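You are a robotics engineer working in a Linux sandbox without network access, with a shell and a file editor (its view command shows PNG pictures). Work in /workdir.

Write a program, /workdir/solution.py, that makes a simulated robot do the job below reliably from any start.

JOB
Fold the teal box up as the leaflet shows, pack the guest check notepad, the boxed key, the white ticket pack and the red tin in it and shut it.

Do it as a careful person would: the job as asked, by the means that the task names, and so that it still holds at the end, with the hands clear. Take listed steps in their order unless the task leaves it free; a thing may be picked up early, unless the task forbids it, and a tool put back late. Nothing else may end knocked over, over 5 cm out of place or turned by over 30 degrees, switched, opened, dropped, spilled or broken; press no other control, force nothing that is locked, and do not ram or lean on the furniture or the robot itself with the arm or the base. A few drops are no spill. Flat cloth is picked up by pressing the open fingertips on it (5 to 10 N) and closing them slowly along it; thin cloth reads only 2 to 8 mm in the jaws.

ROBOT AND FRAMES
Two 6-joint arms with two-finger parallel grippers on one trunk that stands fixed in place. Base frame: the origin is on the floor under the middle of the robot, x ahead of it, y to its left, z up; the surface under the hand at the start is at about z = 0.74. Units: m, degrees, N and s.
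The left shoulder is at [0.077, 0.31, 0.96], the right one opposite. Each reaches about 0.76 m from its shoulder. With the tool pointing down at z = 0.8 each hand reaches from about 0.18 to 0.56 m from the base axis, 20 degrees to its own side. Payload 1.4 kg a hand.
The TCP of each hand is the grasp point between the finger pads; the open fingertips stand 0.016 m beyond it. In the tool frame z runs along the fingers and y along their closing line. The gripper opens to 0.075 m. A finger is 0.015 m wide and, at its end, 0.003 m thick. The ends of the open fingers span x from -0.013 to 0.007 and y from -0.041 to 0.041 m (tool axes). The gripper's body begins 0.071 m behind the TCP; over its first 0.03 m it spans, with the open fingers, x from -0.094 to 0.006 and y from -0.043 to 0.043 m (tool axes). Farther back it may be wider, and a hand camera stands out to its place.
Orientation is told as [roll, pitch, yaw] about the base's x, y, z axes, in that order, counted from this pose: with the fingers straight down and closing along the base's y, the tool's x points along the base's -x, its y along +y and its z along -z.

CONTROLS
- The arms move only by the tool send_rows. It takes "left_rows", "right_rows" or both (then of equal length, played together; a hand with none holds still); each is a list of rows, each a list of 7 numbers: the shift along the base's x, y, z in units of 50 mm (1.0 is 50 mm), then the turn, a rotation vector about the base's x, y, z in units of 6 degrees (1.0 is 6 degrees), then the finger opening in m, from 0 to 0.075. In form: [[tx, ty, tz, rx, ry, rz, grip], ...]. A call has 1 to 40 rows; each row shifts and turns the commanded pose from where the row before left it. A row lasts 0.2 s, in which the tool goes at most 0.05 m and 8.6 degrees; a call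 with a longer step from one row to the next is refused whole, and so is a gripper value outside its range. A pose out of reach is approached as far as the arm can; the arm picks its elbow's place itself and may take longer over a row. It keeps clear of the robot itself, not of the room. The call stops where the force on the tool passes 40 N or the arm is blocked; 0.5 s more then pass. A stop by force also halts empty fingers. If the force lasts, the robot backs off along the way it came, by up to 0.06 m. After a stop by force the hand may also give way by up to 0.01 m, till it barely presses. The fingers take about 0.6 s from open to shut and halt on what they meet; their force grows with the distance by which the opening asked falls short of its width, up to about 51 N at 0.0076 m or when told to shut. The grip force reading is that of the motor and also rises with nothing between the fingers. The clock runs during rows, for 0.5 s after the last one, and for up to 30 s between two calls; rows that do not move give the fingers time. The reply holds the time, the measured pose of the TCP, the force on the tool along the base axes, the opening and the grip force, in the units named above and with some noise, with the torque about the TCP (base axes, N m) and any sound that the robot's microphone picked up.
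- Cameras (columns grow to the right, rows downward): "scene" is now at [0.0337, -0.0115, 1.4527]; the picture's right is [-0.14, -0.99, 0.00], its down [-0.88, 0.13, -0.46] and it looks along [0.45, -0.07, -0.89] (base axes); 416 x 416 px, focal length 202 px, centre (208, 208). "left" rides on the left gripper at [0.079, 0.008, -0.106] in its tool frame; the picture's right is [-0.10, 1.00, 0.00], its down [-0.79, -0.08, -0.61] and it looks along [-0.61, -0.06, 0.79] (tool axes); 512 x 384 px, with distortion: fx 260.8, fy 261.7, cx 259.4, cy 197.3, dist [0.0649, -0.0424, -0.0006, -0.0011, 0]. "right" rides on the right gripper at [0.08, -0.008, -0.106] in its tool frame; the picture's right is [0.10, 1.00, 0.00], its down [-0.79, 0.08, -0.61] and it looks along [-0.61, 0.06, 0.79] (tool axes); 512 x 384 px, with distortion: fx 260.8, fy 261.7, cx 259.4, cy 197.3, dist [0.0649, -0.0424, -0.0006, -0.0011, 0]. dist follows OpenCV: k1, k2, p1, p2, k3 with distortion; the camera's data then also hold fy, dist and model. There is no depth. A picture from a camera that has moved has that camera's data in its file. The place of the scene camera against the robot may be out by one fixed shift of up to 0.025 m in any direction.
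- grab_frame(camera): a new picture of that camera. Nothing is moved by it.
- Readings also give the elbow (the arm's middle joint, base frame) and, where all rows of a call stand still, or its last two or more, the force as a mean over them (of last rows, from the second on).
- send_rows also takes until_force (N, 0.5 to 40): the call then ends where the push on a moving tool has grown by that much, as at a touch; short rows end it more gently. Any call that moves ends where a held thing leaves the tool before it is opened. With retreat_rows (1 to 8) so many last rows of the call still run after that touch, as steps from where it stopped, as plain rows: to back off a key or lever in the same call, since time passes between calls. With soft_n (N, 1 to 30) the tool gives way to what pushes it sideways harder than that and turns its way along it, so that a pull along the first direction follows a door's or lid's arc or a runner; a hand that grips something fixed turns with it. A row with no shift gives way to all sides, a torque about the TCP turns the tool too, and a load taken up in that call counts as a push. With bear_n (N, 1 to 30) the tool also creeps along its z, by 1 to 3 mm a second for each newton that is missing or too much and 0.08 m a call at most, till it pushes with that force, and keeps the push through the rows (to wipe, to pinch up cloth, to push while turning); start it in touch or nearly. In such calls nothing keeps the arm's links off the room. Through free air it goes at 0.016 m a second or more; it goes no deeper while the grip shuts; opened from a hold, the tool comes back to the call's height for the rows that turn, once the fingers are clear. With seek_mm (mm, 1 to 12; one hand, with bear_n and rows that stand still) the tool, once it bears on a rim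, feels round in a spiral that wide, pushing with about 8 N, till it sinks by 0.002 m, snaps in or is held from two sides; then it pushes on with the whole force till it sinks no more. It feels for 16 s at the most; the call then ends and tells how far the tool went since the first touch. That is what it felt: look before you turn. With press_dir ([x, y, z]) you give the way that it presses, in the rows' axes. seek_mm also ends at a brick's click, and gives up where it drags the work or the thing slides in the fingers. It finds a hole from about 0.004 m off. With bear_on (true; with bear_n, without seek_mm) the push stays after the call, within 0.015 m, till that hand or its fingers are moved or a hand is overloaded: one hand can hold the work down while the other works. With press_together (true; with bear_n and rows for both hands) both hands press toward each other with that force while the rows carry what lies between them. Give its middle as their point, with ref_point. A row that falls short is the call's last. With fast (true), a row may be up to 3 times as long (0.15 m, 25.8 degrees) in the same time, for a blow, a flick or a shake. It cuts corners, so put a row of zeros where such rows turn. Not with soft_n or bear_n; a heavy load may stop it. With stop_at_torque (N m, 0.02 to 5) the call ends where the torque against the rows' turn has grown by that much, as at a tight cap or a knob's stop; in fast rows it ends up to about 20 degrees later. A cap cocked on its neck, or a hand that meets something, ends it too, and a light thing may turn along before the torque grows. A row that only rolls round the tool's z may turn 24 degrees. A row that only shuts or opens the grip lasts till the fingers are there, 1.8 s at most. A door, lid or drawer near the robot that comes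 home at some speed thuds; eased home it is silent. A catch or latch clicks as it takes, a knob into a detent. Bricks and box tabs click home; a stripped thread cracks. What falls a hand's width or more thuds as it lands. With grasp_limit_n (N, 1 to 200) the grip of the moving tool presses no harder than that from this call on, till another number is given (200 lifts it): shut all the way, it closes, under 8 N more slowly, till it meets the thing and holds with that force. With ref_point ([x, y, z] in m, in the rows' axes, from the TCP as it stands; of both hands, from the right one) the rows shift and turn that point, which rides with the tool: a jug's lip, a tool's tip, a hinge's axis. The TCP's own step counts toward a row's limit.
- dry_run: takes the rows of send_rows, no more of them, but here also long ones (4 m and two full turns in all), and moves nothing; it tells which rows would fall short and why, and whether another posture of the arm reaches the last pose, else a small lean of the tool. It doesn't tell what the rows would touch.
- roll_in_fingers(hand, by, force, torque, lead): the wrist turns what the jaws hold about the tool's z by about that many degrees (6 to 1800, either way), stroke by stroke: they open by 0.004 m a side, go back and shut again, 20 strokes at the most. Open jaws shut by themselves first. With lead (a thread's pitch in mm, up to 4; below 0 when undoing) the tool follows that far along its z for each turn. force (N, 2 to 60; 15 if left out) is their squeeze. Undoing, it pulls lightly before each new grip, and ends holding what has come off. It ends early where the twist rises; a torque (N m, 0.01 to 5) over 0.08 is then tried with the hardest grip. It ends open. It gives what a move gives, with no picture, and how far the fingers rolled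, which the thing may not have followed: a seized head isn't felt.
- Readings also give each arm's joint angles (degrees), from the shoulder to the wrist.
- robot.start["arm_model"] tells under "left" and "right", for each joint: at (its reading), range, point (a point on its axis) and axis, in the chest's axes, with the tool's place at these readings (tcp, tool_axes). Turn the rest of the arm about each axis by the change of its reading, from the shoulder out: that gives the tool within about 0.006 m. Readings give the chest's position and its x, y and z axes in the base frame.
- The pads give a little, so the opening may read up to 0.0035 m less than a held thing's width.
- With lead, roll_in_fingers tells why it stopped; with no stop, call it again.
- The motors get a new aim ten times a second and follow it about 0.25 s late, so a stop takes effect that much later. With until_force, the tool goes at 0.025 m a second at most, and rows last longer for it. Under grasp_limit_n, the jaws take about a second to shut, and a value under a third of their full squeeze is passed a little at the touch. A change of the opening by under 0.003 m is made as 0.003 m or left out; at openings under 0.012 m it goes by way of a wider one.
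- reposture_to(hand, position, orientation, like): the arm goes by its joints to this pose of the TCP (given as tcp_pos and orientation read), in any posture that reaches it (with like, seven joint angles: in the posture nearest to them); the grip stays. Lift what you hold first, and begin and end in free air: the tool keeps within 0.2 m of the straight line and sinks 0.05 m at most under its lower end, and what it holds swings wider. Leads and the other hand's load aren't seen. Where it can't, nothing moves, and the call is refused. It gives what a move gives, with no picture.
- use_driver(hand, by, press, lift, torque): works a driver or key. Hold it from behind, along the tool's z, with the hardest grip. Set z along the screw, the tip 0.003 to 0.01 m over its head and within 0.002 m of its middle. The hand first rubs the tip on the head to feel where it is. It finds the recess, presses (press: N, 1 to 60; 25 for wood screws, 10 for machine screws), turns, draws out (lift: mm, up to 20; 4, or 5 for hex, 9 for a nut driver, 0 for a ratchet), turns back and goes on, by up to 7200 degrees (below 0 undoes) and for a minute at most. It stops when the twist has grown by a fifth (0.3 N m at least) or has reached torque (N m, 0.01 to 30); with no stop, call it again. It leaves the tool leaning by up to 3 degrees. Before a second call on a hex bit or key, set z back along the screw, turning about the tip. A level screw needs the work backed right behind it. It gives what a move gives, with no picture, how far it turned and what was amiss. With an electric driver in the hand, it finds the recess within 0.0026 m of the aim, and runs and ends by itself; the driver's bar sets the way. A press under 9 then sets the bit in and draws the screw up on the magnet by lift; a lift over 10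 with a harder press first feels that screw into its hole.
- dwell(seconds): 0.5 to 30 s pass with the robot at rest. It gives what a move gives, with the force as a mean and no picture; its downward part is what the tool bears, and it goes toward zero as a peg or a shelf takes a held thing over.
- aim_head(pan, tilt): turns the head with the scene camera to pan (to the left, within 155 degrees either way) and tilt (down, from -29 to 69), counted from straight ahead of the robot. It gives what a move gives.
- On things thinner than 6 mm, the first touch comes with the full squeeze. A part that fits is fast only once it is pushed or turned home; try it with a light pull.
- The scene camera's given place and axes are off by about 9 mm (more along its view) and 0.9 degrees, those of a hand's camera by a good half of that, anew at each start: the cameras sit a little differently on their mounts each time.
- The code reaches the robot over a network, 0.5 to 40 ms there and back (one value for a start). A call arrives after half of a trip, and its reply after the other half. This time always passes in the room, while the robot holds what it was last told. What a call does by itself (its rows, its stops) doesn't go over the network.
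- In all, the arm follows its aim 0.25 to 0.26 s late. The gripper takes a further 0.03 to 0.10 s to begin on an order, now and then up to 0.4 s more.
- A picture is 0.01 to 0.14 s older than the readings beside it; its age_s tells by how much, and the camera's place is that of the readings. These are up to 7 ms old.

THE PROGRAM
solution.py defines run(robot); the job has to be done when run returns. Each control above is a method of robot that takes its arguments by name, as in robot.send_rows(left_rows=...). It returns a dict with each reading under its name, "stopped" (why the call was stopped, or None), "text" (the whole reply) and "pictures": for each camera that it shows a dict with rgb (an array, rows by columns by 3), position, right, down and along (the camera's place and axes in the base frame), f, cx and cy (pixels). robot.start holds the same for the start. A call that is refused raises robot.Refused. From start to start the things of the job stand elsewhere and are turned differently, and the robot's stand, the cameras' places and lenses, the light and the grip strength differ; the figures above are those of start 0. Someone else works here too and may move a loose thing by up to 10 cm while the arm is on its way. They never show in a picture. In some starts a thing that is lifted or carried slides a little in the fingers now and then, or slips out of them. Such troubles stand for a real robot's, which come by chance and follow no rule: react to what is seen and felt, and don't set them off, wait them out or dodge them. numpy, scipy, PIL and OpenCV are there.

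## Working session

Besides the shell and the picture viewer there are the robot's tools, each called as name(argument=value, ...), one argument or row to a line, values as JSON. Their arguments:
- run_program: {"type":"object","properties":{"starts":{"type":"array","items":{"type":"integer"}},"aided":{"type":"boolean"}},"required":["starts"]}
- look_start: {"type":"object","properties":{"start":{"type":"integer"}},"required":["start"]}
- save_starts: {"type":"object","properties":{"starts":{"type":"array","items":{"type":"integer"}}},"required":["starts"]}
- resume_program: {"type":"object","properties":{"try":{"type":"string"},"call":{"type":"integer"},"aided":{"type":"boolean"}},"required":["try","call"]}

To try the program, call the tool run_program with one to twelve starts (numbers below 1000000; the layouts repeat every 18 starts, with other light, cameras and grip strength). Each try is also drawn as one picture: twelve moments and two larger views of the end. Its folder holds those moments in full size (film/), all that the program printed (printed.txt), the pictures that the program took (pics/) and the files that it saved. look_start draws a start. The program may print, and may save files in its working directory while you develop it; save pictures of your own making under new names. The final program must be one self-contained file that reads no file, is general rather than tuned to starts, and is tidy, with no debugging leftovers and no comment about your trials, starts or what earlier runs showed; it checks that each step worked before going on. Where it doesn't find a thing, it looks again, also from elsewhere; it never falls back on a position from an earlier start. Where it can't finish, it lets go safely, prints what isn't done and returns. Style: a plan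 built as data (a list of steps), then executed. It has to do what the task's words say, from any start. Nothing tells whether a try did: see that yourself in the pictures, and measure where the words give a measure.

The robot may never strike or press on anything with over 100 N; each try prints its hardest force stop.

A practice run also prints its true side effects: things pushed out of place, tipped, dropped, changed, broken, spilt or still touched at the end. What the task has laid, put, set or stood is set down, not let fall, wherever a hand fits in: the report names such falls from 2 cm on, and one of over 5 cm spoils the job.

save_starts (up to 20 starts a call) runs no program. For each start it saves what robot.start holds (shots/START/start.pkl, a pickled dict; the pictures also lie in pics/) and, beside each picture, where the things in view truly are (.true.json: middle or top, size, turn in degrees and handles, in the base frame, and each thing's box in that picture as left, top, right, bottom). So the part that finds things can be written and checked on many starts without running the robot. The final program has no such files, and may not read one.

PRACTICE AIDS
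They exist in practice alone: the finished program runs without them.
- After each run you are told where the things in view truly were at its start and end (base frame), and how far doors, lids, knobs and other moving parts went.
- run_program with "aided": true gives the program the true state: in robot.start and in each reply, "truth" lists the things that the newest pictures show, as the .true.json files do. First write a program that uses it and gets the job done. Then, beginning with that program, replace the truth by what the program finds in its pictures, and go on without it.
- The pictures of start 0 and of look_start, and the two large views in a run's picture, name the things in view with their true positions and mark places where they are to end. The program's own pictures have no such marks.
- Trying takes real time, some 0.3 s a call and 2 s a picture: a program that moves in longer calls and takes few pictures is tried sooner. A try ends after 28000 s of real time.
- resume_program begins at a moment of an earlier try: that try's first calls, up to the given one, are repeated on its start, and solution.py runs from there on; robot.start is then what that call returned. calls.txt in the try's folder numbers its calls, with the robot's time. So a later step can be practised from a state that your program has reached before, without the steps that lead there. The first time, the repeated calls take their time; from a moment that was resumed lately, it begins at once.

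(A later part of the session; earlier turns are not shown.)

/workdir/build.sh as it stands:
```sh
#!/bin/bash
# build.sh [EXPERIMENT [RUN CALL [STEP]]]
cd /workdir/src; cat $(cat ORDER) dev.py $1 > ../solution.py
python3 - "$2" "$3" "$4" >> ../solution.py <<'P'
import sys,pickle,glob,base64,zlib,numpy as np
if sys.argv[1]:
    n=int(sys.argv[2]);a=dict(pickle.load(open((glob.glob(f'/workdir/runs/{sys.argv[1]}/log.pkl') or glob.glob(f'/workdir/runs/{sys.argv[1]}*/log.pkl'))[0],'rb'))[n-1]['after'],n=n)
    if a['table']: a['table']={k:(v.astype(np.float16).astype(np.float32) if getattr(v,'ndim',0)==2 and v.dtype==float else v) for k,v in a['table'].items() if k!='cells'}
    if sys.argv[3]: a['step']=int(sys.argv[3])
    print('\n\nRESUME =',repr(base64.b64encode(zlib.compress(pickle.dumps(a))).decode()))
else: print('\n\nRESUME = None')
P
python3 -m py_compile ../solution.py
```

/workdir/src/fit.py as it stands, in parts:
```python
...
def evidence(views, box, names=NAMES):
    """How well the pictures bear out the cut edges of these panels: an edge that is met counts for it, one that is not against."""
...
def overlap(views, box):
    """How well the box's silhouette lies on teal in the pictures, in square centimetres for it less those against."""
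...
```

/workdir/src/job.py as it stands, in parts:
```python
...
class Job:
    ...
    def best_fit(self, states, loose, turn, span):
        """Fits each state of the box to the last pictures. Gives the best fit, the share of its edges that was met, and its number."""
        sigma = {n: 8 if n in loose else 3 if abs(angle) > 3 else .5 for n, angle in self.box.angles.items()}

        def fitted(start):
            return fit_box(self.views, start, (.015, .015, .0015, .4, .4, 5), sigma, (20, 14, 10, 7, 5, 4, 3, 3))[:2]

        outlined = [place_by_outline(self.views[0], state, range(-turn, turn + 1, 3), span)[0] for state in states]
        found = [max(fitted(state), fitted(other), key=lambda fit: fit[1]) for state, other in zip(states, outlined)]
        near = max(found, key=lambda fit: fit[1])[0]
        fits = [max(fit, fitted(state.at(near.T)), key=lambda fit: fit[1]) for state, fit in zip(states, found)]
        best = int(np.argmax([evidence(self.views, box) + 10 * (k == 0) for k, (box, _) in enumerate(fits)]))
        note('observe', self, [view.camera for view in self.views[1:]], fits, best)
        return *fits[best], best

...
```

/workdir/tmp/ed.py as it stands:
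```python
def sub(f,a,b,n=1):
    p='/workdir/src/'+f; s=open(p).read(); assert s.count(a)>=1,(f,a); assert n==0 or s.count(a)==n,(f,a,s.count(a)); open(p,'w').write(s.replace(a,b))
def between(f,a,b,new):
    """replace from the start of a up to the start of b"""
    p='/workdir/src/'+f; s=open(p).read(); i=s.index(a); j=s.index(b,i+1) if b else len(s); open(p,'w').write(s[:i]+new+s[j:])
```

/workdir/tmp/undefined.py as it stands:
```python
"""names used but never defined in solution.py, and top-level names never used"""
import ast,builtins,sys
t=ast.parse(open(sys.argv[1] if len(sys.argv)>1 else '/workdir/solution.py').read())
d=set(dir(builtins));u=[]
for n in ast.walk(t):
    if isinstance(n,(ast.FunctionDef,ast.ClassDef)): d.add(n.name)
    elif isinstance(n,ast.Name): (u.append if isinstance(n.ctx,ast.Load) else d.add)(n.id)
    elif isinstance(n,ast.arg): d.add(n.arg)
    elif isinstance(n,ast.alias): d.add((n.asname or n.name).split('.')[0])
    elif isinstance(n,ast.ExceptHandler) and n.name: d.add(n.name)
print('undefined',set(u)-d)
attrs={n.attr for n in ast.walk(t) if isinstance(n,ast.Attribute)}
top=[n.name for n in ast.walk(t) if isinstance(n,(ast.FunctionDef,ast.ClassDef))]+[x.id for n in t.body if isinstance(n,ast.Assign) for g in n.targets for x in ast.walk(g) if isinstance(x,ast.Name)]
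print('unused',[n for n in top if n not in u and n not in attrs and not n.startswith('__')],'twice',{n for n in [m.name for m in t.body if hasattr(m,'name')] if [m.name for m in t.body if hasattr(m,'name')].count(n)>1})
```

run_program(
  starts=[1005,1018,1019,1020,1021,1022,1023,1024,1025,1026],
)

```text
start 1005: the program ran to its end; ended at 1379 s after 794 calls; force stops 0; side effects: none; picture: runs/089_start1005/film.png
truly, at the start (base frame, m): teal box middle [0.387, -0.188, 0.741], turned -18.0 degrees; guest check notepad middle [0.439, 0.121, 0.75], turned -90.0 degrees; teal box inside top [0.387, -0.186, 0.742], turned -18.0 degrees; boxed key middle [0.315, 0.125, 0.748], turned 63.0 degrees; white ticket pack middle [0.612, 0.144, 0.748], turned 91.0 degrees; red tin middle [0.598, 0.233, 0.748], turned 119.0 degrees; teal box left side middle [0.265, -0.147, 0.741], turned to 0.0 degrees (shut 90.0, open 0.0); teal box left lid wing middle [0.338, 0.044, 0.741], turned to 0.0 degrees (shut 90.0, open 0.0); teal box left back ear middle [0.297, -0.051, 0.741], turned to 0.0 degrees (shut 90.0, open 0.0); teal box lid flap middle [0.479, 0.093, 0.741], turned to -0.0 degrees (shut 90.0, open 0.0); teal box back wall middle [0.419, -0.09, 0.741], turned to -0.0 degrees (shut 90.0, open 0.0); teal box left front ear middle [0.233, -0.244, 0.741], turned to 0.0 degrees (shut 90.0, open 0.0); teal box lid middle [0.449, 0.003, 0.741], turned to -0.0 degrees (shut 90.0, open 0.0); teal box front wall middle [0.355, -0.285, 0.741], turned to -0.0 degrees (shut 90.0, open 0.0); teal box wall top middle [0.346, -0.313, 0.741], turned to -0.0 degrees (shut 90.0, open 0.0); teal box inner wall middle [0.336, -0.341, 0.741], turned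 to -0.0 degrees (shut 90.0, open 0.0)
truly, at the end (base frame, m): red tin middle [0.437, -0.307, 0.766], turned 62.0 degrees; teal box left lid wing middle [0.352, -0.361, 0.774], turned to 93.7 degrees (shut 90.0, open 0.0); teal box left side middle [0.348, -0.364, 0.769], turned to 89.3 degrees (shut 90.0, open 0.0); teal box wall top middle [0.466, -0.405, 0.796], turned to 87.6 degrees (shut 90.0, open 0.0); short divider middle [0.316, -0.625, 0.755], turned -90.0 degrees; teal box lid middle [0.444, -0.33, 0.796], turned to 92.5 degrees (shut 90.0, open 0.0); short divider middle [0.35, -0.625, 0.755], turned -90.0 degrees; teal box lid flap middle [0.464, -0.399, 0.772], turned to 87.4 degrees (shut 90.0, open 0.0); teal box inner wall middle [0.465, -0.403, 0.769], turned to 91.6 degrees (shut 90.0, open 0.0); teal box front wall middle [0.466, -0.407, 0.769], turned to 89.5 degrees (shut 90.0, open 0.0); divider rest middle [0.35, -0.625, 0.746], turned -90.0 degrees; long divider middle [0.384, -0.625, 0.755], turned -90.0 degrees; teal box back wall middle [0.424, -0.263, 0.769], turned to 87.9 degrees (shut 90.0, open 0.0); teal box right side middle [0.542, -0.307, 0.769], turned to 89.3 degrees (shut 90.0, open 0.0); keepsake box lid middle [0.522, -0.616, 0.756], turned -89.0 degrees
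truly, parts that move: teal box left side turns from 90 (shut) to 0 (open) degrees: 0 at the start, 0 to 143.7 on the way, 89.3 at the end; teal box left lid wing turns from 90 (shut) to 0 (open) degrees: 0 at the start, 0 to 158 on the way, 93.7 at the end; teal box left back ear turns from 90 (shut) to 0 (open) degrees: 0 at the start, -12 to 152.4 on the way, 88.8 at the end; teal box lid flap turns from 90 (shut) to 0 (open) degrees: -0 at the start, -0.1 to 110.6 on the way, 87.4 at the end; teal box back wall turns from 90 (shut) to 0 (open) degrees: -0 at the start, -0.5 to 90.4 on the way, 87.9 at the end; teal box left front ear turns from 90 (shut) to 0 (open) degrees: 0 at the start, 0 to 152.9 on the way, 89.6 at the end; teal box lid turns from 90 (shut) to 0 (open) degrees: -0 at the start, -1.5 to 92.5 on the way, 92.5 at the end; teal box front wall turns from 90 (shut) to 0 (open) degrees: -0 at the start, -0.3 to 90.6 on the way, 89.5 at the end
done 794

start 1018: the program ran to its end; ended at 1194 s after 690 calls; force stops 0; side effects: none; picture: runs/089_start1018/film.png
truly, at the start (base frame, m): teal box middle [0.37, -0.303, 0.741], turned 23.0 degrees; guest check notepad middle [0.447, 0.144, 0.748], turned -171.0 degrees; teal box inside top [0.37, -0.302, 0.742], turned 23.0 degrees; boxed key middle [0.303, 0.177, 0.748], turned -86.0 degrees; white ticket pack middle [0.551, 0.187, 0.748], turned 117.0 degrees; red tin middle [0.227, 0.114, 0.748], turned -7.0 degrees; teal box lid middle [0.293, -0.118, 0.741], turned to -0.0 degrees (shut 90.0, open 0.0); teal box back wall middle [0.331, -0.208, 0.741], turned to -0.0 degrees (shut 90.0, open 0.0); teal box right lid wing middle [0.401, -0.068, 0.741], turned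 to 0.0 degrees (shut 90.0, open 0.0); teal box lid flap middle [0.256, -0.03, 0.741], turned to -0.0 degrees (shut 90.0, open 0.0); teal box left lid wing middle [0.182, -0.16, 0.741], turned to 0.0 degrees (shut 90.0, open 0.0); teal box right back ear middle [0.45, -0.16, 0.741], turned to 0.0 degrees (shut 90.0, open 0.0); teal box left back ear middle [0.213, -0.259, 0.741], turned to 0.0 degrees (shut 90.0, open 0.0); teal box right side middle [0.489, -0.253, 0.741], turned to 0.0 degrees (shut 90.0, open 0.0); teal box left side middle [0.252, -0.352, 0.741], turned to 0.0 degrees (shut 90.0, open 0.0); teal box front wall middle [0.41, -0.397, 0.741], turned to -0.0 degrees (shut 90.0, open 0.0)
truly, at the end (base frame, m): white ticket pack middle [0.417, -0.34, 0.766], turned -66.0 degrees; teal box left lid wing middle [0.317, -0.353, 0.774], turned to 94.3 degrees (shut 90.0, open 0.0); teal box left side middle [0.313, -0.357, 0.769], turned to 89.5 degrees (shut 90.0, open 0.0); teal box wall top middle [0.435, -0.382, 0.796], turned to 87.6 degrees (shut 90.0, open 0.0); short divider middle [0.266, -0.625, 0.755], turned -90.0 degrees; teal box lid middle [0.403, -0.311, 0.795], turned to 92.7 degrees (shut 90.0, open 0.0); short divider middle [0.3, -0.625, 0.755], turned -90.0 degrees; teal box lid flap middle [0.432, -0.376, 0.771], turned to 87.2 degrees (shut 90.0, open 0.0); teal box inner wall middle [0.434, -0.379, 0.769], turned to 91.7 degrees (shut 90.0, open 0.0); teal box front wall middle [0.436, -0.384, 0.769], turned to 89.5 degrees (shut 90.0, open 0.0); long divider middle [0.334, -0.625, 0.755], turned -90.0 degrees; divider rest middle [0.3, -0.625, 0.746], turned -90.0 degrees; teal box back wall middle [0.375, -0.247, 0.769],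 turned to 87.9 degrees (shut 90.0, open 0.0); keepsake box lid middle [0.47, -0.608, 0.756], turned -90.0 degrees; teal box right side middle [0.498, -0.275, 0.769], turned to 89.4 degrees (shut 90.0, open 0.0)
truly, parts that move: teal box lid turns from 90 (shut) to 0 (open) degrees: -0 at the start, -1.7 to 92.7 on the way, 92.7 at the end; teal box back wall turns from 90 (shut) to 0 (open) degrees: -0 at the start, -0.7 to 90.4 on the way, 87.9 at the end; teal box right lid wing turns from 90 (shut) to 0 (open) degrees: 0 at the start, 0 to 158.4 on the way, 94.7 at the end; teal box lid flap turns from 90 (shut) to 0 (open) degrees: -0 at the start, -0.1 to 105.7 on the way, 87.2 at the end; teal box left lid wing turns from 90 (shut) to 0 (open) degrees: 0 at the start, 0 to 158.7 on the way, 94.3 at the end; teal box right back ear turns from 90 (shut) to 0 (open) degrees: 0 at the start, -8.9 to 150.2 on the way, 87.7 at the end; teal box left back ear turns from 90 (shut) to 0 (open) degrees: 0 at the start, -10.2 to 153 on the way, 90 at the end; teal box right side turns from 90 (shut) to 0 (open) degrees: 0 at the start, 0 to 142.2 on the way, 89.4 at the end
done 690

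start 1019: the program ran to its end; ended at 1337 s after 746 calls; force stops 0; side effects: none; picture: runs/089_start1019/film.png
truly, at the start (base frame, m): teal box middle [0.461, -0.283, 0.741], turned 1.0 degrees; guest check notepad middle [0.45, 0.146, 0.748], turned 33.0 degrees; boxed key middle [0.331, 0.182, 0.748], turned -72.0 degrees; white ticket pack middle [0.654, 0.215, 0.748], turned 34.0 degrees; red tin middle [0.549, 0.235, 0.748], turned -85.0 degrees; teal box left lid wing middle [0.339, -0.08, 0.741], turned to 0.0 degrees (shut 90.0, open 0.0); teal box left back ear middle [0.331, -0.183, 0.741], turned to 0.0 degrees (shut 90.0, open 0.0); teal box left side middle [0.333, -0.285, 0.741], turned to 0.0 degrees (shut 90.0, open 0.0); teal box lid middle [0.458, -0.082, 0.741], turned to 0.0 degrees (shut 90.0, open 0.0); teal box back wall middle [0.46, -0.181, 0.741], turned to -0.0 degrees (shut 90.0, open 0.0); teal box lid flap middle [0.456, 0.012, 0.741], turned to -0.0 degrees (shut 90.0, open 0.0); teal box left front ear middle [0.335, -0.386, 0.741], turned to -0.0 degrees (shut 90.0, open 0.0); teal box right lid wing middle [0.577, -0.076, 0.741], turned to 0.0 degrees (shut 90.0, open 0.0); teal box right back ear middle [0.588, -0.179, 0.741], turned to 0.0 degrees (shut 90.0, open 0.0); teal box front wall middle [0.463, -0.385, 0.741], turned to -0.0 degrees (shut 90.0, open 0.0)
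truly, at the end (base frame, m): red tin middle [0.409, -0.322, 0.766], turned 89.0 degrees; teal box left lid wing middle [0.324, -0.371, 0.773], turned to 93.9 degrees (shut 90.0, open 0.0); teal box left side middle [0.319, -0.374, 0.769], turned to 89.4 degrees (shut 90.0, open 0.0); teal box wall top middle [0.432, -0.426, 0.796], turned to 86.3 degrees (shut 90.0, open 0.0); teal box lid middle [0.418, -0.349, 0.795], turned to 93.1 degrees (shut 90.0, open 0.0); teal box lid flap middle [0.431, -0.42, 0.77], turned to 86.8 degrees (shut 90.0, open 0.0); teal box inner wall middle [0.432, -0.423, 0.769], turned to 92.9 degrees (shut 90.0, open 0.0); teal box front wall middle [0.433, -0.428, 0.769], turned to 89.5 degrees (shut 90.0, open 0.0); short divider middle [0.366, -0.625, 0.755], turned -90.0 degrees; teal box back wall middle [0.405, -0.281, 0.769], turned to 87.9 degrees (shut 90.0, open 0.0); short divider middle [0.4, -0.625, 0.755], turned -90.0 degrees; divider rest middle [0.4, -0.625, 0.746], turned -90.0 degrees; teal box right front ear middle [0.503, -0.413, 0.769], turned to 89.6 degrees (shut 90.0, open 0.0); long divider middle [0.434, -0.625, 0.755], turned -90.0 degrees; teal box right side middle [0.518, -0.336, 0.769], turned to 89.4 degrees (shut 90.0, open 0.0); keepsake box lid middle [0.57, -0.608, 0.756], turned -90.0 degrees
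truly, parts that move: teal box left lid wing turns from 90 (shut) to 0 (open) degrees: 0 at the start, 0 to 158.5 on the way, 93.9 at the end; teal box left back ear turns from 90 (shut) to 0 (open) degrees: 0 at the start, -6.2 to 152.8 on the way, 90 at the end; teal box left side turns from 90 (shut) to 0 (open) degrees: 0 at the start, 0 to 141 on the way, 89.4 at the end; teal box lid turns from 90 (shut) to 0 (open) degrees: 0 at the start, -1.7 to 93.1 on the way, 93.1 at the end; teal box back wall turns from 90 (shut) to 0 (open) degrees: -0 at the start, -0.7 to 90.4 on the way, 87.9 at the end; teal box lid flap turns from 90 (shut) to 0 (open) degrees: -0 at the start, -0.1 to 105.6 on the way, 86.8 at the end; teal box left front ear turns from 90 (shut) to 0 (open) degrees: -0 at the start, -6.3 to 153.1 on the way, 89.6 at the end; teal box right lid wing turns from 90 (shut) to 0 (open) degrees: 0 at the start, 0 to 157.7 on the way, 94.1 at the end
done 746

start 1020: the program ran to its end; ended at 1216 s after 680 calls; force stops 0; side effects: none; picture: runs/089_start1020/film.png
truly, at the start (base frame, m): teal box middle [0.342, -0.277, 0.741], turned -9.0 degrees; guest check notepad middle [0.563, 0.017, 0.748], turned -119.0 degrees; teal box inside top [0.342, -0.276, 0.742], turned -9.0 degrees; boxed key middle [0.247, 0.076, 0.748], turned -99.0 degrees; white ticket pack middle [0.398, 0.131, 0.748], turned 80.0 degrees; red tin middle [0.239, -0.055, 0.75], turned -145.0 degrees; teal box front wall middle [0.325, -0.378, 0.741], turned to -0.0 degrees (shut 90.0, open 0.0); teal box wall top middle [0.32, -0.408, 0.741], turned to -0.0 degrees (shut 90.0, open 0.0); teal box right front ear middle [0.452, -0.399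, 0.741], turned to -0.0 degrees (shut 90.0, open 0.0); teal box inner wall middle [0.316, -0.437, 0.741], turned to -0.0 degrees (shut 90.0, open 0.0); teal box right side middle [0.469, -0.299, 0.741], turned to -0.0 degrees (shut 90.0, open 0.0); teal box back wall middle [0.359, -0.177, 0.741], turned to -0.0 degrees (shut 90.0, open 0.0); teal box left front ear middle [0.199, -0.356, 0.741], turned to -0.0 degrees (shut 90.0, open 0.0); teal box left side middle [0.215, -0.256, 0.741], turned to 0.0 degrees (shut 90.0, open 0.0); teal box left lid wing middle [0.259, -0.056, 0.741], turned to -0.0 degrees (shut 90.0, open 0.0); teal box right back ear middle [0.485, -0.198, 0.741], turned to 0.0 degrees (shut 90.0, open 0.0)
truly, at the end (base frame, m): boxed key middle [0.403, -0.365, 0.75], turned -155.0 degrees; white ticket pack middle [0.402, -0.367, 0.766], turned -69.0 degrees; red tin middle [0.379, -0.315, 0.766], turned -78.0 degrees; teal box left lid wing middle [0.298, -0.382, 0.775], turned to 93.1 degrees (shut 90.0, open 0.0); teal box left side middle [0.294, -0.385, 0.769], turned to 89.3 degrees (shut 90.0, open 0.0); teal box wall top middle [0.414, -0.418, 0.796], turned to 88.0 degrees (shut 90.0, open 0.0); teal box lid middle [0.387, -0.344, 0.796], turned to 91.9 degrees (shut 90.0, open 0.0); teal box lid flap middle [0.412, -0.412, 0.773], turned to 88.0 degrees (shut 90.0, open 0.0); teal box inner wall middle [0.413, -0.415, 0.769], turned to 91.3 degrees (shut 90.0, open 0.0); teal box front wall middle [0.415, -0.42, 0.769], turned to 89.5 degrees (shut 90.0, open 0.0); teal box back wall middle [0.362, -0.279, 0.769], turned to 87.8 degrees (shut 90.0, open 0.0); teal box right lid wing middle [0.479, -0.314, 0.775], turned to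 90.8 degrees (shut 90.0, open 0.0); teal box right side middle [0.484, -0.314, 0.769], turned to 89.3 degrees (shut 90.0, open 0.0); short divider middle [0.266, -0.725, 0.755], turned -90.0 degrees; short divider middle [0.3, -0.725, 0.755], turned -90.0 degrees; long divider middle [0.334, -0.725, 0.755], turned -90.0 degrees
truly, parts that move: teal box front wall turns from 90 (shut) to 0 (open) degrees: -0 at the start, -0.2 to 90.9 on the way, 89.5 at the end; teal box wall top turns from 90 (shut) to 0 (open) degrees: -0 at the start, -0.5 to 89.6 on the way, 88 at the end; teal box right front ear turns from 90 (shut) to 0 (open) degrees: -0 at the start, -19.2 to 152.9 on the way, 89.6 at the end; teal box inner wall turns from 90 (shut) to 0 (open) degrees: -0 at the start, -0 to 126.6 on the way, 91.3 at the end; teal box right side turns from 90 (shut) to 0 (open) degrees: -0 at the start, -0 to 146.1 on the way, 89.3 at the end; teal box back wall turns from 90 (shut) to 0 (open) degrees: -0 at the start, -0.8 to 90.4 on the way, 87.8 at the end; teal box left front ear turns from 90 (shut) to 0 (open) degrees: -0 at the start, -4.9 to 152.3 on the way, 89.6 at the end; teal box left side turns from 90 (shut) to 0 (open) degrees: 0 at the start, 0 to 140.2 on the way, 89.3 at the end
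done 680

start 1021: the program ran to its end; ended at 1256 s after 712 calls; force stops 1, the hardest at 40 N; side effects: none; picture: runs/089_start1021/film.png
truly, at the start (base frame, m): teal box middle [0.405, -0.343, 0.741], turned 3.0 degrees; guest check notepad middle [0.367, 0.122, 0.748], turned 31.0 degrees; teal box inside top [0.405, -0.342, 0.742], turned 3.0 degrees; boxed key middle [0.257, 0.08, 0.748], turned -89.0 degrees; white ticket pack middle [0.46, 0.024, 0.748], turned -9.0 degrees; red tin middle [0.505, 0.14, 0.748], turned 125.0 degrees; teal box lid flap middle [0.391, -0.048, 0.741], turned to -0.0 degrees (shut 90.0, open 0.0); teal box left lid wing middle [0.277, -0.144, 0.741], turned to 0.0 degrees (shut 90.0, open 0.0); teal box left back ear middle [0.272, -0.248, 0.741], turned to 0.0 degrees (shut 90.0, open 0.0); teal box lid middle [0.396, -0.142, 0.741], turned to 0.0 degrees (shut 90.0, open 0.0); teal box back wall middle [0.4, -0.241, 0.741], turned to -0.0 degrees (shut 90.0, open 0.0); teal box left side middle [0.277, -0.349, 0.741], turned to 0.0 degrees (shut 90.0, open 0.0); teal box right lid wing middle [0.514, -0.133, 0.741], turned to 0.0 degrees (shut 90.0, open 0.0); teal box right back ear middle [0.528, -0.236, 0.741], turned to 0.0 degrees (shut 90.0, open 0.0); teal box left front ear middle [0.282, -0.45, 0.741], turned to -0.0 degrees (shut 90.0, open 0.0); teal box front wall middle [0.41, -0.445, 0.741], turned to -0.0 degrees (shut 90.0, open 0.0)
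truly, at the end (base frame, m): red tin middle [0.374, -0.367, 0.766], turned 159.0 degrees; teal box left lid wing middle [0.297, -0.43, 0.774], turned to 91.8 degrees (shut 90.0, open 0.0); teal box left side middle [0.293, -0.434, 0.769], turned to 89.4 degrees (shut 90.0, open 0.0); teal box lid middle [0.386, -0.394, 0.795], turned to 93.0 degrees (shut 90.0, open 0.0); teal box wall top middle [0.413, -0.467, 0.796], turned to 87.7 degrees (shut 90.0, open 0.0); teal box back wall middle [0.362, -0.328, 0.769], turned to 87.9 degrees (shut 90.0, open 0.0); teal box inner wall middle [0.412, -0.464, 0.769], turned to 91.5 degrees (shut 90.0, open 0.0); teal box front wall middle [0.414, -0.469, 0.769], turned to 89.5 degrees (shut 90.0, open 0.0); teal box right side middle [0.483, -0.364, 0.769], turned to 90.0 degrees (shut 90.0, open 0.0); short divider middle [0.266, -0.725, 0.755], turned -90.0 degrees; short divider middle [0.3, -0.725, 0.755], turned -90.0 degrees; long divider middle [0.334, -0.725, 0.755], turned -90.0 degrees; divider rest middle [0.3, -0.725, 0.746], turned -90.0 degrees; keepsake box lid middle [0.47, -0.708, 0.756], turned -90.0 degrees
truly, parts that move: teal box lid flap turns from 90 (shut) to 0 (open) degrees: -0 at the start, -0 to 108.5 on the way, 86.9 at the end; teal box left lid wing turns from 90 (shut) to 0 (open) degrees: 0 at the start, 0 to 155 on the way, 91.8 at the end; teal box left back ear turns from 90 (shut) to 0 (open) degrees: 0 at the start, -8.8 to 152.3 on the way, 88.6 at the end; teal box lid turns from 90 (shut) to 0 (open) degrees: 0 at the start, -1.4 to 93 on the way, 93 at the end; teal box back wall turns from 90 (shut) to 0 (open) degrees: -0 at the start, -0.7 to 90.4 on the way, 87.9 at the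 end; teal box left side turns from 90 (shut) to 0 (open) degrees: 0 at the start, 0 to 142.1 on the way, 89.4 at the end; teal box right lid wing turns from 90 (shut) to 0 (open) degrees: 0 at the start, 0 to 159.5 on the way, 94.3 at the end; teal box right back ear turns from 90 (shut) to 0 (open) degrees: 0 at the start, -12.8 to 148.6 on the way, 86.4 at the end
done 712

start 1022: the program ran to its end; ended at 1197 s after 679 calls; force stops 0; side effects: none; picture: runs/089_start1022/film.png
truly, at the start (base frame, m): teal box middle [0.384, -0.247, 0.741], turned 1.0 degrees; guest check notepad middle [0.373, 0.163, 0.748], turned -19.0 degrees; teal box inside top [0.384, -0.246, 0.742], turned 1.0 degrees; boxed key middle [0.369, 0.265, 0.748], turned 173.0 degrees; white ticket pack middle [0.54, 0.109, 0.748], turned -123.0 degrees; red tin middle [0.462, 0.166, 0.748], turned 98.0 degrees; teal box left back ear middle [0.254, -0.147, 0.741], turned to 0.0 degrees (shut 90.0, open 0.0); teal box back wall middle [0.383, -0.145, 0.741], turned to -0.0 degrees (shut 90.0, open 0.0); teal box left lid wing middle [0.262, -0.044, 0.741], turned to 0.0 degrees (shut 90.0, open 0.0); teal box lid middle [0.381, -0.046, 0.741], turned to 0.0 degrees (shut 90.0, open 0.0); teal box left side middle [0.256, -0.249, 0.741], turned to 0.0 degrees (shut 90.0, open 0.0); teal box lid flap middle [0.38, 0.048, 0.741], turned to -0.0 degrees (shut 90.0, open 0.0); teal box right back ear middle [0.511, -0.143, 0.741], turned to 0.0 degrees (shut 90.0, open 0.0); teal box right lid wing middle [0.5, -0.041, 0.741], turned to 0.0 degrees (shut 90.0, open 0.0); teal box left front ear middle [0.257, -0.35, 0.741], turned to -0.0 degrees (shut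 90.0, open 0.0); teal box front wall middle [0.386, -0.349, 0.741], turned to -0.0 degrees (shut 90.0, open 0.0)
truly, at the end (base frame, m): white ticket pack middle [0.454, -0.318, 0.766], turned 121.0 degrees; red tin middle [0.424, -0.271, 0.766], turned 136.0 degrees; teal box left lid wing middle [0.355, -0.345, 0.774], turned to 96.5 degrees (shut 90.0, open 0.0); teal box left side middle [0.351, -0.35, 0.769], turned to 89.4 degrees (shut 90.0, open 0.0); short divider middle [0.266, -0.625, 0.755], turned -90.0 degrees; short divider middle [0.3, -0.625, 0.755], turned -90.0 degrees; long divider middle [0.334, -0.625, 0.755], turned -90.0 degrees; divider rest middle [0.3, -0.625, 0.746], turned -90.0 degrees; teal box wall top middle [0.475, -0.362, 0.796], turned to 84.8 degrees (shut 90.0, open 0.0); teal box lid middle [0.436, -0.294, 0.795], turned to 92.9 degrees (shut 90.0, open 0.0); teal box lid flap middle [0.472, -0.356, 0.77], turned to 87.0 degrees (shut 90.0, open 0.0); teal box inner wall middle [0.474, -0.359, 0.769], turned to 94.4 degrees (shut 90.0, open 0.0); teal box front wall middle [0.476, -0.364, 0.769], turned to 89.5 degrees (shut 90.0, open 0.0); teal box back wall middle [0.401, -0.233, 0.769], turned to 87.9 degrees (shut 90.0, open 0.0); keepsake box lid middle [0.47, -0.608, 0.756], turned -90.0 degrees; teal box right lid wing middle [0.521, -0.249, 0.774], turned to 93.6 degrees (shut 90.0, open 0.0)
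truly, parts that move: teal box left back ear turns from 90 (shut) to 0 (open) degrees: 0 at the start, -19 to 152.3 on the way, 88.6 at the end; teal box back wall turns from 90 (shut) to 0 (open) degrees: -0 at the start, -1.2 to 90.4 on the way, 87.9 at the end; teal box left lid wing turns from 90 (shut) to 0 (open) degrees: 0 at the start, 0 to 162.2 on the way, 96.5 at the end; teal box lid turns from 90 (shut) to 0 (open) degrees: 0 at the start, -0.5 to 92.9 on the way, 92.9 at the end; teal box left side turns from 90 (shut) to 0 (open) degrees: 0 at the start, 0 to 146 on the way, 89.4 at the end; teal box lid flap turns from 90 (shut) to 0 (open) degrees: -0 at the start, -0.1 to 107.6 on the way, 87 at the end; teal box right back ear turns from 90 (shut) to 0 (open) degrees: 0 at the start, -9.5 to 138.6 on the way, 90 at the end; teal box right lid wing turns from 90 (shut) to 0 (open) degrees: 0 at the start, 0 to 157.6 on the way, 93.6 at the end
done 679

start 1023: the program ran to its end; ended at 1238 s after 701 calls; force stops 1, the hardest at 40 N; side effects: none; picture: runs/089_start1023/film.png
truly, at the start (base frame, m): teal box middle [0.387, -0.188, 0.741], turned -18.0 degrees; guest check notepad middle [0.439, 0.121, 0.75], turned -90.0 degrees; teal box inside top [0.387, -0.186, 0.742], turned -18.0 degrees; boxed key middle [0.315, 0.125, 0.748], turned 63.0 degrees; white ticket pack middle [0.612, 0.144, 0.748], turned 91.0 degrees; red tin middle [0.598, 0.233, 0.748], turned 119.0 degrees; teal box left back ear middle [0.297, -0.051, 0.741], turned to 0.0 degrees (shut 90.0, open 0.0); teal box left side middle [0.265, -0.147, 0.741], turned to 0.0 degrees (shut 90.0, open 0.0); teal box back wall middle [0.419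, -0.09, 0.741], turned to -0.0 degrees (shut 90.0, open 0.0); teal box left lid wing middle [0.338, 0.044, 0.741], turned to 0.0 degrees (shut 90.0, open 0.0); teal box left front ear middle [0.233, -0.244, 0.741], turned to 0.0 degrees (shut 90.0, open 0.0); teal box lid middle [0.449, 0.003, 0.741], turned to -0.0 degrees (shut 90.0, open 0.0); teal box front wall middle [0.355, -0.285, 0.741], turned to -0.0 degrees (shut 90.0, open 0.0); teal box wall top middle [0.346, -0.313, 0.741], turned to -0.0 degrees (shut 90.0, open 0.0); teal box right back ear middle [0.54, -0.131, 0.741], turned to 0.0 degrees (shut 90.0, open 0.0); teal box right side middle [0.509, -0.228, 0.741], turned to -0.0 degrees (shut 90.0, open 0.0)
truly, at the end (base frame, m): red tin middle [0.395, -0.26, 0.766], turned 164.0 degrees; teal box left lid wing middle [0.33, -0.335, 0.775], turned to 96.2 degrees (shut 90.0, open 0.0); teal box left side middle [0.326, -0.339, 0.769], turned to 89.3 degrees (shut 90.0, open 0.0); teal box wall top middle [0.45, -0.353, 0.796], turned to 86.3 degrees (shut 90.0, open 0.0); short divider middle [0.316, -0.625, 0.755], turned -90.0 degrees; teal box lid middle [0.412, -0.285, 0.796], turned to 92.2 degrees (shut 90.0, open 0.0); short divider middle [0.35, -0.625, 0.755], turned -90.0 degrees; teal box lid flap middle [0.447, -0.348, 0.772], turned to 87.7 degrees (shut 90.0, open 0.0); teal box inner wall middle [0.448, -0.351, 0.769], turned to 93.0 degrees (shut 90.0, open 0.0); teal box front wall middle [0.451, -0.355, 0.769], turned to 89.5 degrees (shut 90.0, open 0.0); divider rest middle [0.35, -0.625, 0.746], turned -90.0 degrees; long divider middle [0.384, -0.625, 0.755], turned -90.0 degrees; teal box back wall middle [0.377, -0.224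, 0.769], turned to 87.9 degrees (shut 90.0, open 0.0); teal box right back ear middle [0.442, -0.192, 0.769], turned to 89.5 degrees (shut 90.0, open 0.0); keepsake box lid middle [0.52, -0.608, 0.756], turned -90.0 degrees; teal box right side middle [0.503, -0.241, 0.769], turned to 89.3 degrees (shut 90.0, open 0.0)
truly, parts that move: teal box left back ear turns from 90 (shut) to 0 (open) degrees: 0 at the start, -12.5 to 152.8 on the way, 90 at the end; teal box left side turns from 90 (shut) to 0 (open) degrees: 0 at the start, 0 to 144 on the way, 89.3 at the end; teal box back wall turns from 90 (shut) to 0 (open) degrees: -0 at the start, -0.6 to 90.4 on the way, 87.9 at the end; teal box left lid wing turns from 90 (shut) to 0 (open) degrees: 0 at the start, 0 to 161.8 on the way, 96.2 at the end; teal box left front ear turns from 90 (shut) to 0 (open) degrees: 0 at the start, 0 to 152.7 on the way, 89.6 at the end; teal box lid turns from 90 (shut) to 0 (open) degrees: -0 at the start, -1.2 to 92.2 on the way, 92.2 at the end; teal box front wall turns from 90 (shut) to 0 (open) degrees: -0 at the start, -0.3 to 90.5 on the way, 89.5 at the end; teal box wall top turns from 90 (shut) to 0 (open) degrees: -0 at the start, -1.1 to 88.6 on the way, 86.3 at the end
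570 Trying again: the box does not look as it should.
done 701

start 1024: the program ran to its end; ended at 1224 s after 655 calls; force stops 0; side effects: none; picture: runs/089_start1024/film.png
truly, at the start (base frame, m): teal box middle [0.43, -0.277, 0.741], turned 15.0 degrees; guest check notepad middle [0.46, 0.153, 0.748], turned -28.0 degrees; teal box inside top [0.43, -0.276, 0.742], turned 15.0 degrees; boxed key middle [0.333, 0.161, 0.748], turned -73.0 degrees; white ticket pack middle [0.551, 0.19, 0.748], turned 160.0 degrees; red tin middle [0.67, 0.078, 0.748], turned 168.0 degrees; teal box left lid wing middle [0.263, -0.11, 0.741], turned to 0.0 degrees (shut 90.0, open 0.0); teal box lid middle [0.378, -0.083, 0.741], turned to 0.0 degrees (shut 90.0, open 0.0); teal box left back ear middle [0.28, -0.212, 0.741], turned to 0.0 degrees (shut 90.0, open 0.0); teal box back wall middle [0.404, -0.178, 0.741], turned to -0.0 degrees (shut 90.0, open 0.0); teal box lid flap middle [0.354, 0.008, 0.741], turned to -0.0 degrees (shut 90.0, open 0.0); teal box left side middle [0.306, -0.31, 0.741], turned to 0.0 degrees (shut 90.0, open 0.0); teal box right lid wing middle [0.492, -0.049, 0.741], turned to 0.0 degrees (shut 90.0, open 0.0); teal box right back ear middle [0.528, -0.146, 0.741], turned to 0.0 degrees (shut 90.0, open 0.0); teal box right side middle [0.554, -0.244, 0.741], turned to 0.0 degrees (shut 90.0, open 0.0); teal box left front ear middle [0.332, -0.408, 0.741], turned to -0.0 degrees (shut 90.0, open 0.0)
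truly, at the end (base frame, m): red tin middle [0.365, -0.363, 0.766], turned 78.0 degrees; teal box left lid wing middle [0.281, -0.417, 0.772], turned to 91.4 degrees (shut 90.0, open 0.0); teal box left side middle [0.277, -0.42, 0.769], turned to 89.5 degrees (shut 90.0, open 0.0); teal box lid middle [0.374, -0.391, 0.793], turned to 93.6 degrees (shut 90.0, open 0.0); teal box wall top middle [0.393, -0.466, 0.796], turned to 87.9 degrees (shut 90.0, open 0.0); teal box inner wall middle [0.392, -0.463, 0.769], turned to 91.3 degrees (shut 90.0, open 0.0); teal box lid flap middle [0.392, -0.46, 0.767], turned to 86.4 degrees (shut 90.0, open 0.0); teal box front wall middle [0.394, -0.468, 0.769], turned to 89.5 degrees (shut 90.0, open 0.0); teal box back wall middle [0.357, -0.323, 0.769], turned to 88.5 degrees (shut 90.0, open 0.0); teal box right side middle [0.474, -0.371, 0.769], turned to 89.5 degrees (shut 90.0, open 0.0); short divider middle [0.316, -0.675, 0.755], turned -90.0 degrees; short divider middle [0.35, -0.675, 0.755], turned -90.0 degrees; divider rest middle [0.35, -0.675, 0.746], turned -90.0 degrees; long divider middle [0.384, -0.675, 0.755], turned -90.0 degrees; keepsake box lid middle [0.52, -0.658, 0.756], turned -90.0 degrees
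truly, parts that move: teal box left lid wing turns from 90 (shut) to 0 (open) degrees: 0 at the start, 0 to 155.7 on the way, 91.4 at the end; teal box lid turns from 90 (shut) to 0 (open) degrees: 0 at the start, -1.4 to 93.6 on the way, 93.6 at the end; teal box left back ear turns from 90 (shut) to 0 (open) degrees: 0 at the start, -10.8 to 153.2 on the way, 89.2 at the end; teal box back wall turns from 90 (shut) to 0 (open) degrees: -0 at the start, -1.1 to 90.4 on the way, 88.5 at the end; teal box lid flap turns from 90 (shut) to 0 (open) degrees: -0 at the start, -0.1 to 115 on the way, 86.4 at the end; teal box left side turns from 90 (shut) to 0 (open) degrees: 0 at the start, 0 to 143.2 on the way, 89.5 at the end; teal box right lid wing turns from 90 (shut) to 0 (open) degrees: 0 at the start, 0 to 160.2 on the way, 95.8 at the end; teal box right back ear turns from 90 (shut) to 0 (open) degrees: 0 at the start, -13.9 to 149.7 on the way, 87.4 at the end
done 655

start 1025: the program ran to its end; ended at 1105 s after 623 calls; force stops 0; side effects: none; picture: runs/089_start1025/film.png
truly, at the start (base frame, m): teal box middle [0.402, -0.272, 0.741], turned 18.0 degrees; guest check notepad middle [0.433, 0.203, 0.748], turned -15.0 degrees; teal box inside top [0.402, -0.271, 0.742], turned 18.0 degrees; boxed key middle [0.321, 0.165, 0.748], turned -65.0 degrees; white ticket pack middle [0.567, 0.214, 0.748], turned -99.0 degrees; red tin middle [0.553, 0.074, 0.748], turned 68.0 degrees; teal box lid middle [0.34, -0.081, 0.741], turned to -0.0 degrees (shut 90.0, open 0.0); teal box back wall middle [0.371, -0.175, 0.741], turned to -0.0 degrees (shut 90.0, open 0.0); teal box left lid wing middle [0.226, -0.114, 0.741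], turned to 0.0 degrees (shut 90.0, open 0.0); teal box left back ear middle [0.249, -0.215, 0.741], turned to 0.0 degrees (shut 90.0, open 0.0); teal box lid flap middle [0.311, 0.008, 0.741], turned to -0.0 degrees (shut 90.0, open 0.0); teal box right lid wing middle [0.452, -0.041, 0.741], turned to 0.0 degrees (shut 90.0, open 0.0); teal box right back ear middle [0.493, -0.136, 0.741], turned to 0.0 degrees (shut 90.0, open 0.0); teal box left side middle [0.28, -0.312, 0.741], turned to 0.0 degrees (shut 90.0, open 0.0); teal box right side middle [0.524, -0.233, 0.741], turned to 0.0 degrees (shut 90.0, open 0.0); teal box front wall middle [0.433, -0.37, 0.741], turned to -0.0 degrees (shut 90.0, open 0.0)
truly, at the end (base frame, m): white ticket pack middle [0.43, -0.341, 0.766], turned 113.0 degrees; red tin middle [0.405, -0.284, 0.766], turned 98.0 degrees; teal box left lid wing middle [0.33, -0.352, 0.774], turned to 94.3 degrees (shut 90.0, open 0.0); teal box left side middle [0.326, -0.356, 0.769], turned to 89.3 degrees (shut 90.0, open 0.0); teal box wall top middle [0.448, -0.384, 0.796], turned to 87.5 degrees (shut 90.0, open 0.0); teal box lid middle [0.418, -0.312, 0.796], turned to 92.4 degrees (shut 90.0, open 0.0); short divider middle [0.316, -0.625, 0.755], turned -90.0 degrees; teal box lid flap middle [0.445, -0.378, 0.772], turned to 87.5 degrees (shut 90.0, open 0.0); teal box inner wall middle [0.447, -0.381, 0.769], turned to 91.8 degrees (shut 90.0, open 0.0); short divider middle [0.35, -0.625, 0.755], turned -90.0 degrees; teal box front wall middle [0.449, -0.386, 0.769], turned to 89.5 degrees (shut 90.0, open 0.0); divider rest middle [0.35, -0.625, 0.746], turned -90.0 degrees; long divider middle [0.384, -0.625, 0.755],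 turned -90.0 degrees; teal box back wall middle [0.39, -0.247, 0.769], turned to 87.8 degrees (shut 90.0, open 0.0); teal box right side middle [0.513, -0.278, 0.769], turned to 89.3 degrees (shut 90.0, open 0.0); keepsake box lid middle [0.52, -0.608, 0.756], turned -90.0 degrees
truly, parts that move: teal box lid turns from 90 (shut) to 0 (open) degrees: -0 at the start, -1.6 to 92.4 on the way, 92.4 at the end; teal box back wall turns from 90 (shut) to 0 (open) degrees: -0 at the start, -1.2 to 90.4 on the way, 87.8 at the end; teal box left lid wing turns from 90 (shut) to 0 (open) degrees: 0 at the start, 0 to 158.8 on the way, 94.3 at the end; teal box left back ear turns from 90 (shut) to 0 (open) degrees: 0 at the start, -12.6 to 151.8 on the way, 84 at the end; teal box lid flap turns from 90 (shut) to 0 (open) degrees: -0 at the start, -0.1 to 105.1 on the way, 87.5 at the end; teal box right lid wing turns from 90 (shut) to 0 (open) degrees: 0 at the start, 0 to 155.7 on the way, 92.8 at the end; teal box right back ear turns from 90 (shut) to 0 (open) degrees: 0 at the start, -10.2 to 139.8 on the way, 83.8 at the end; teal box left side turns from 90 (shut) to 0 (open) degrees: 0 at the start, 0 to 144.1 on the way, 89.3 at the end
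done 623

start 1026: the program ran to its end; ended at 1274 s after 715 calls; force stops 0; side effects: none; picture: runs/089_start1026/film.png
truly, at the start (base frame, m): teal box middle [0.442, -0.293, 0.741], turned -3.0 degrees; guest check notepad middle [0.525, 0.176, 0.748], turned 109.0 degrees; teal box inside top [0.442, -0.292, 0.742], turned -3.0 degrees; boxed key middle [0.41, 0.143, 0.748], turned -101.0 degrees; white ticket pack middle [0.635, 0.149, 0.748], turned 20.0 degrees; red tin middle [0.408, 0.257, 0.748], turned 173.0 degrees; teal box left lid wing middle [0.332, -0.084, 0.741], turned to 0.0 degrees (shut 90.0, open 0.0); teal box left back ear middle [0.318, -0.186, 0.741], turned to 0.0 degrees (shut 90.0, open 0.0); teal box lid middle [0.451, -0.093, 0.741], turned to 0.0 degrees (shut 90.0, open 0.0); teal box back wall middle [0.446, -0.191, 0.741], turned to -0.0 degrees (shut 90.0, open 0.0); teal box left side middle [0.313, -0.288, 0.741], turned to 0.0 degrees (shut 90.0, open 0.0); teal box lid flap middle [0.455, 0.001, 0.741], turned to -0.0 degrees (shut 90.0, open 0.0); teal box right lid wing middle [0.57, -0.095, 0.741], turned to 0.0 degrees (shut 90.0, open 0.0); teal box left front ear middle [0.309, -0.389, 0.741], turned to -0.0 degrees (shut 90.0, open 0.0); teal box right back ear middle [0.575, -0.198, 0.741], turned to 0.0 degrees (shut 90.0, open 0.0); teal box front wall middle [0.437, -0.396, 0.741], turned to -0.0 degrees (shut 90.0, open 0.0)
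truly, at the end (base frame, m): red tin middle [0.41, -0.324, 0.766], turned 113.0 degrees; teal box left lid wing middle [0.324, -0.374, 0.773], turned to 95.6 degrees (shut 90.0, open 0.0); teal box left side middle [0.319, -0.378, 0.769], turned to 89.4 degrees (shut 90.0, open 0.0); teal box wall top middle [0.433, -0.427, 0.796], turned to 86.6 degrees (shut 90.0, open 0.0); teal box lid middle [0.417, -0.351, 0.794], turned to 93.3 degrees (shut 90.0, open 0.0); teal box lid flap middle [0.432, -0.421, 0.769], turned to 86.6 degrees (shut 90.0, open 0.0); teal box inner wall middle [0.433, -0.425, 0.769], turned to 92.6 degrees (shut 90.0, open 0.0); teal box front wall middle [0.434, -0.43, 0.769], turned to 89.5 degrees (shut 90.0, open 0.0); short divider middle [0.366, -0.625, 0.755], turned -90.0 degrees; teal box back wall middle [0.402, -0.282, 0.769], turned to 87.9 degrees (shut 90.0, open 0.0); short divider middle [0.4, -0.625, 0.755], turned -90.0 degrees; divider rest middle [0.4, -0.625, 0.746], turned -90.0 degrees; long divider middle [0.434, -0.625, 0.755], turned -90.0 degrees; teal box right lid wing middle [0.511, -0.334, 0.773], turned to 93.9 degrees (shut 90.0, open 0.0); teal box right side middle [0.517, -0.335, 0.769], turned to 89.4 degrees (shut 90.0, open 0.0); keepsake box lid middle [0.57, -0.608, 0.756], turned -90.0 degrees
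truly, parts that move: teal box left lid wing turns from 90 (shut) to 0 (open) degrees: 0 at the start, 0 to 161.1 on the way, 95.6 at the end; teal box left back ear turns from 90 (shut) to 0 (open) degrees: 0 at the start, -20.7 to 152.2 on the way, 88.6 at the end; teal box lid turns from 90 (shut) to 0 (open) degrees: 0 at the start, -1.2 to 93.3 on the way, 93.3 at the end; teal box back wall turns from 90 (shut) to 0 (open) degrees: -0 at the start, -0.6 to 90.4 on the way, 87.9 at the end; teal box left side turns from 90 (shut) to 0 (open) degrees: 0 at the start, 0 to 146.6 on the way, 89.4 at the end; teal box lid flap turns from 90 (shut) to 0 (open) degrees: -0 at the start, -0.1 to 110.9 on the way, 86.6 at the end; teal box right lid wing turns from 90 (shut) to 0 (open) degrees: 0 at the start, 0 to 157.9 on the way, 93.9 at the end; teal box left front ear turns from 90 (shut) to 0 (open) degrees: -0 at the start, -20.8 to 152.9 on the way, 89.6 at the end
done 715
```

```bash
cd /workdir && python3 - <<'E'
import sys; sys.path.insert(0,'tmp')
from ed import *
sub('job.py',"        best = int(np.argmax([evidence(self.views, box) + 10 * (k == 0) for k, (box, _) in enumerate(fits)]))\n",
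"        best = int(np.argmax([evidence(self.views, box) + .3 * overlap(self.views, box) + 10 * (k == 0) for k, (box, _) in enumerate(fits)]))\n",1)
E
./build.sh "" && python3 tmp/undefined.py; for s in 1005 1018 1019 1020 1021 1022 1023 1024 1025 1026; do echo == $s; grep -n -E '!|FAILED' runs/089_start$s/dev.txt | cut -c1-200; done
```

```text
undefined set()
unused ['run', 'run'] twice {'run'}
== 1005
123:#376   ! stop ['roll_inner', 'fold_front', 'carry_out'] stopped in row 2 (right hand): the held thing left the tool; the commanded pose is now the measured one []
== 1018
27:#106   ! stop ['overbend', 'fold_panel', 'fold_side'] stopped in row 2 (right hand): the held thing left the tool; the commanded pose is now the measured one []
106:#329   ! stop ['roll_inner', 'fold_front', 'carry_out'] stopped in row 2 (right hand): the held thing left the tool; the commanded pose is now the measured one []
== 1019
21:#84   ! stop ['overbend', 'fold_panel', 'fold_side'] stopped in row 2 (right hand): the held thing left the tool; the commanded pose is now the measured one []
35:#118   ! stop ['overbend', 'fold_panel', 'fold_side'] stopped in row 2 (right hand): the held thing left the tool; the commanded pose is now the measured one []
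40:#137   ! stop ['overbend', 'fold_panel', 'fold_side'] stopped in row 2 (right hand): the held thing left the tool; the commanded pose is now the measured one []
61:#200   ! stop ['overbend', 'fold_panel', 'fold_side'] stopped in row 2 (right hand): the held thing left the tool; the commanded pose is now the measured one []
80:#258   ! stop ['climb', 'take_panel', 'loosen_inner_wall'] stopped in row 4 (right hand): the held thing left the tool; the commanded pose is now the measured one []
117:#362   ! stop ['roll_inner', 'fold_front', 'carry_out'] stopped in row 3 (right hand): the held thing left the tool; the commanded pose is now the measured one []
118:#365   ! stop ['roll_inner', 'fold_front', 'carry_out'] stopped in row 2 (right hand): the held thing left the tool; the commanded pose is now the measured one []
== 1020
101:#318   ! stop ['roll_inner', 'fold_front', 'carry_out'] stopped in row 2 (right hand): the held thing left the tool; the commanded pose is now the measured one []
== 1021
52:#163   ! stop ['climb', 'take_panel', 'fold_panel'] stopped in row 3 (right hand): the force on the tool passed its limit at 40 N (the readings are from after the []
== 1022
100:#306   ! stop ['roll_inner', 'fold_front', 'carry_out'] stopped in row 2 (right hand): the held thing left the tool; the commanded pose is now the measured one []
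== 1023
20:#77   ! stop ['pry', 'take_panel', 'fold_panel'] stopped in row 2 (right hand): the force on the tool passed its limit at 40 N (the readings are from after the []
114:#342   ! stop ['press_ridge', 'press_home', 'lock_inner'] stopped in row 8 (right hand): the held thing left the tool; the commanded pose is now the measured one []
134:#386   ! stop ['climb', 'take_panel', 'fold_panel'] stopped in row 5 (right hand): the held thing left the tool; the commanded pose is now the measured one []
205:#570 FAILED the box does not look as it should
== 1024
138:#424   ! stop ['climb', 'take_panel', 'fold_panel'] stopped in row 5 (right hand): the held thing left the tool; the commanded pose is now the measured one []
== 1025
98:#303   ! stop ['roll_inner', 'fold_front', 'carry_out'] stopped in row 2 (right hand): the held thing left the tool; the commanded pose is now the measured one []
== 1026
97:#302   ! stop ['climb', 'raise_front', 'fold_front'] stopped in row 5 (right hand): the held thing left the tool; the commanded pose is now the measured one []
103:#323   ! stop ['roll_inner', 'fold_front', 'carry_out'] stopped in row 2 (right hand): the held thing left the tool; the commanded pose is now the measured one []
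```

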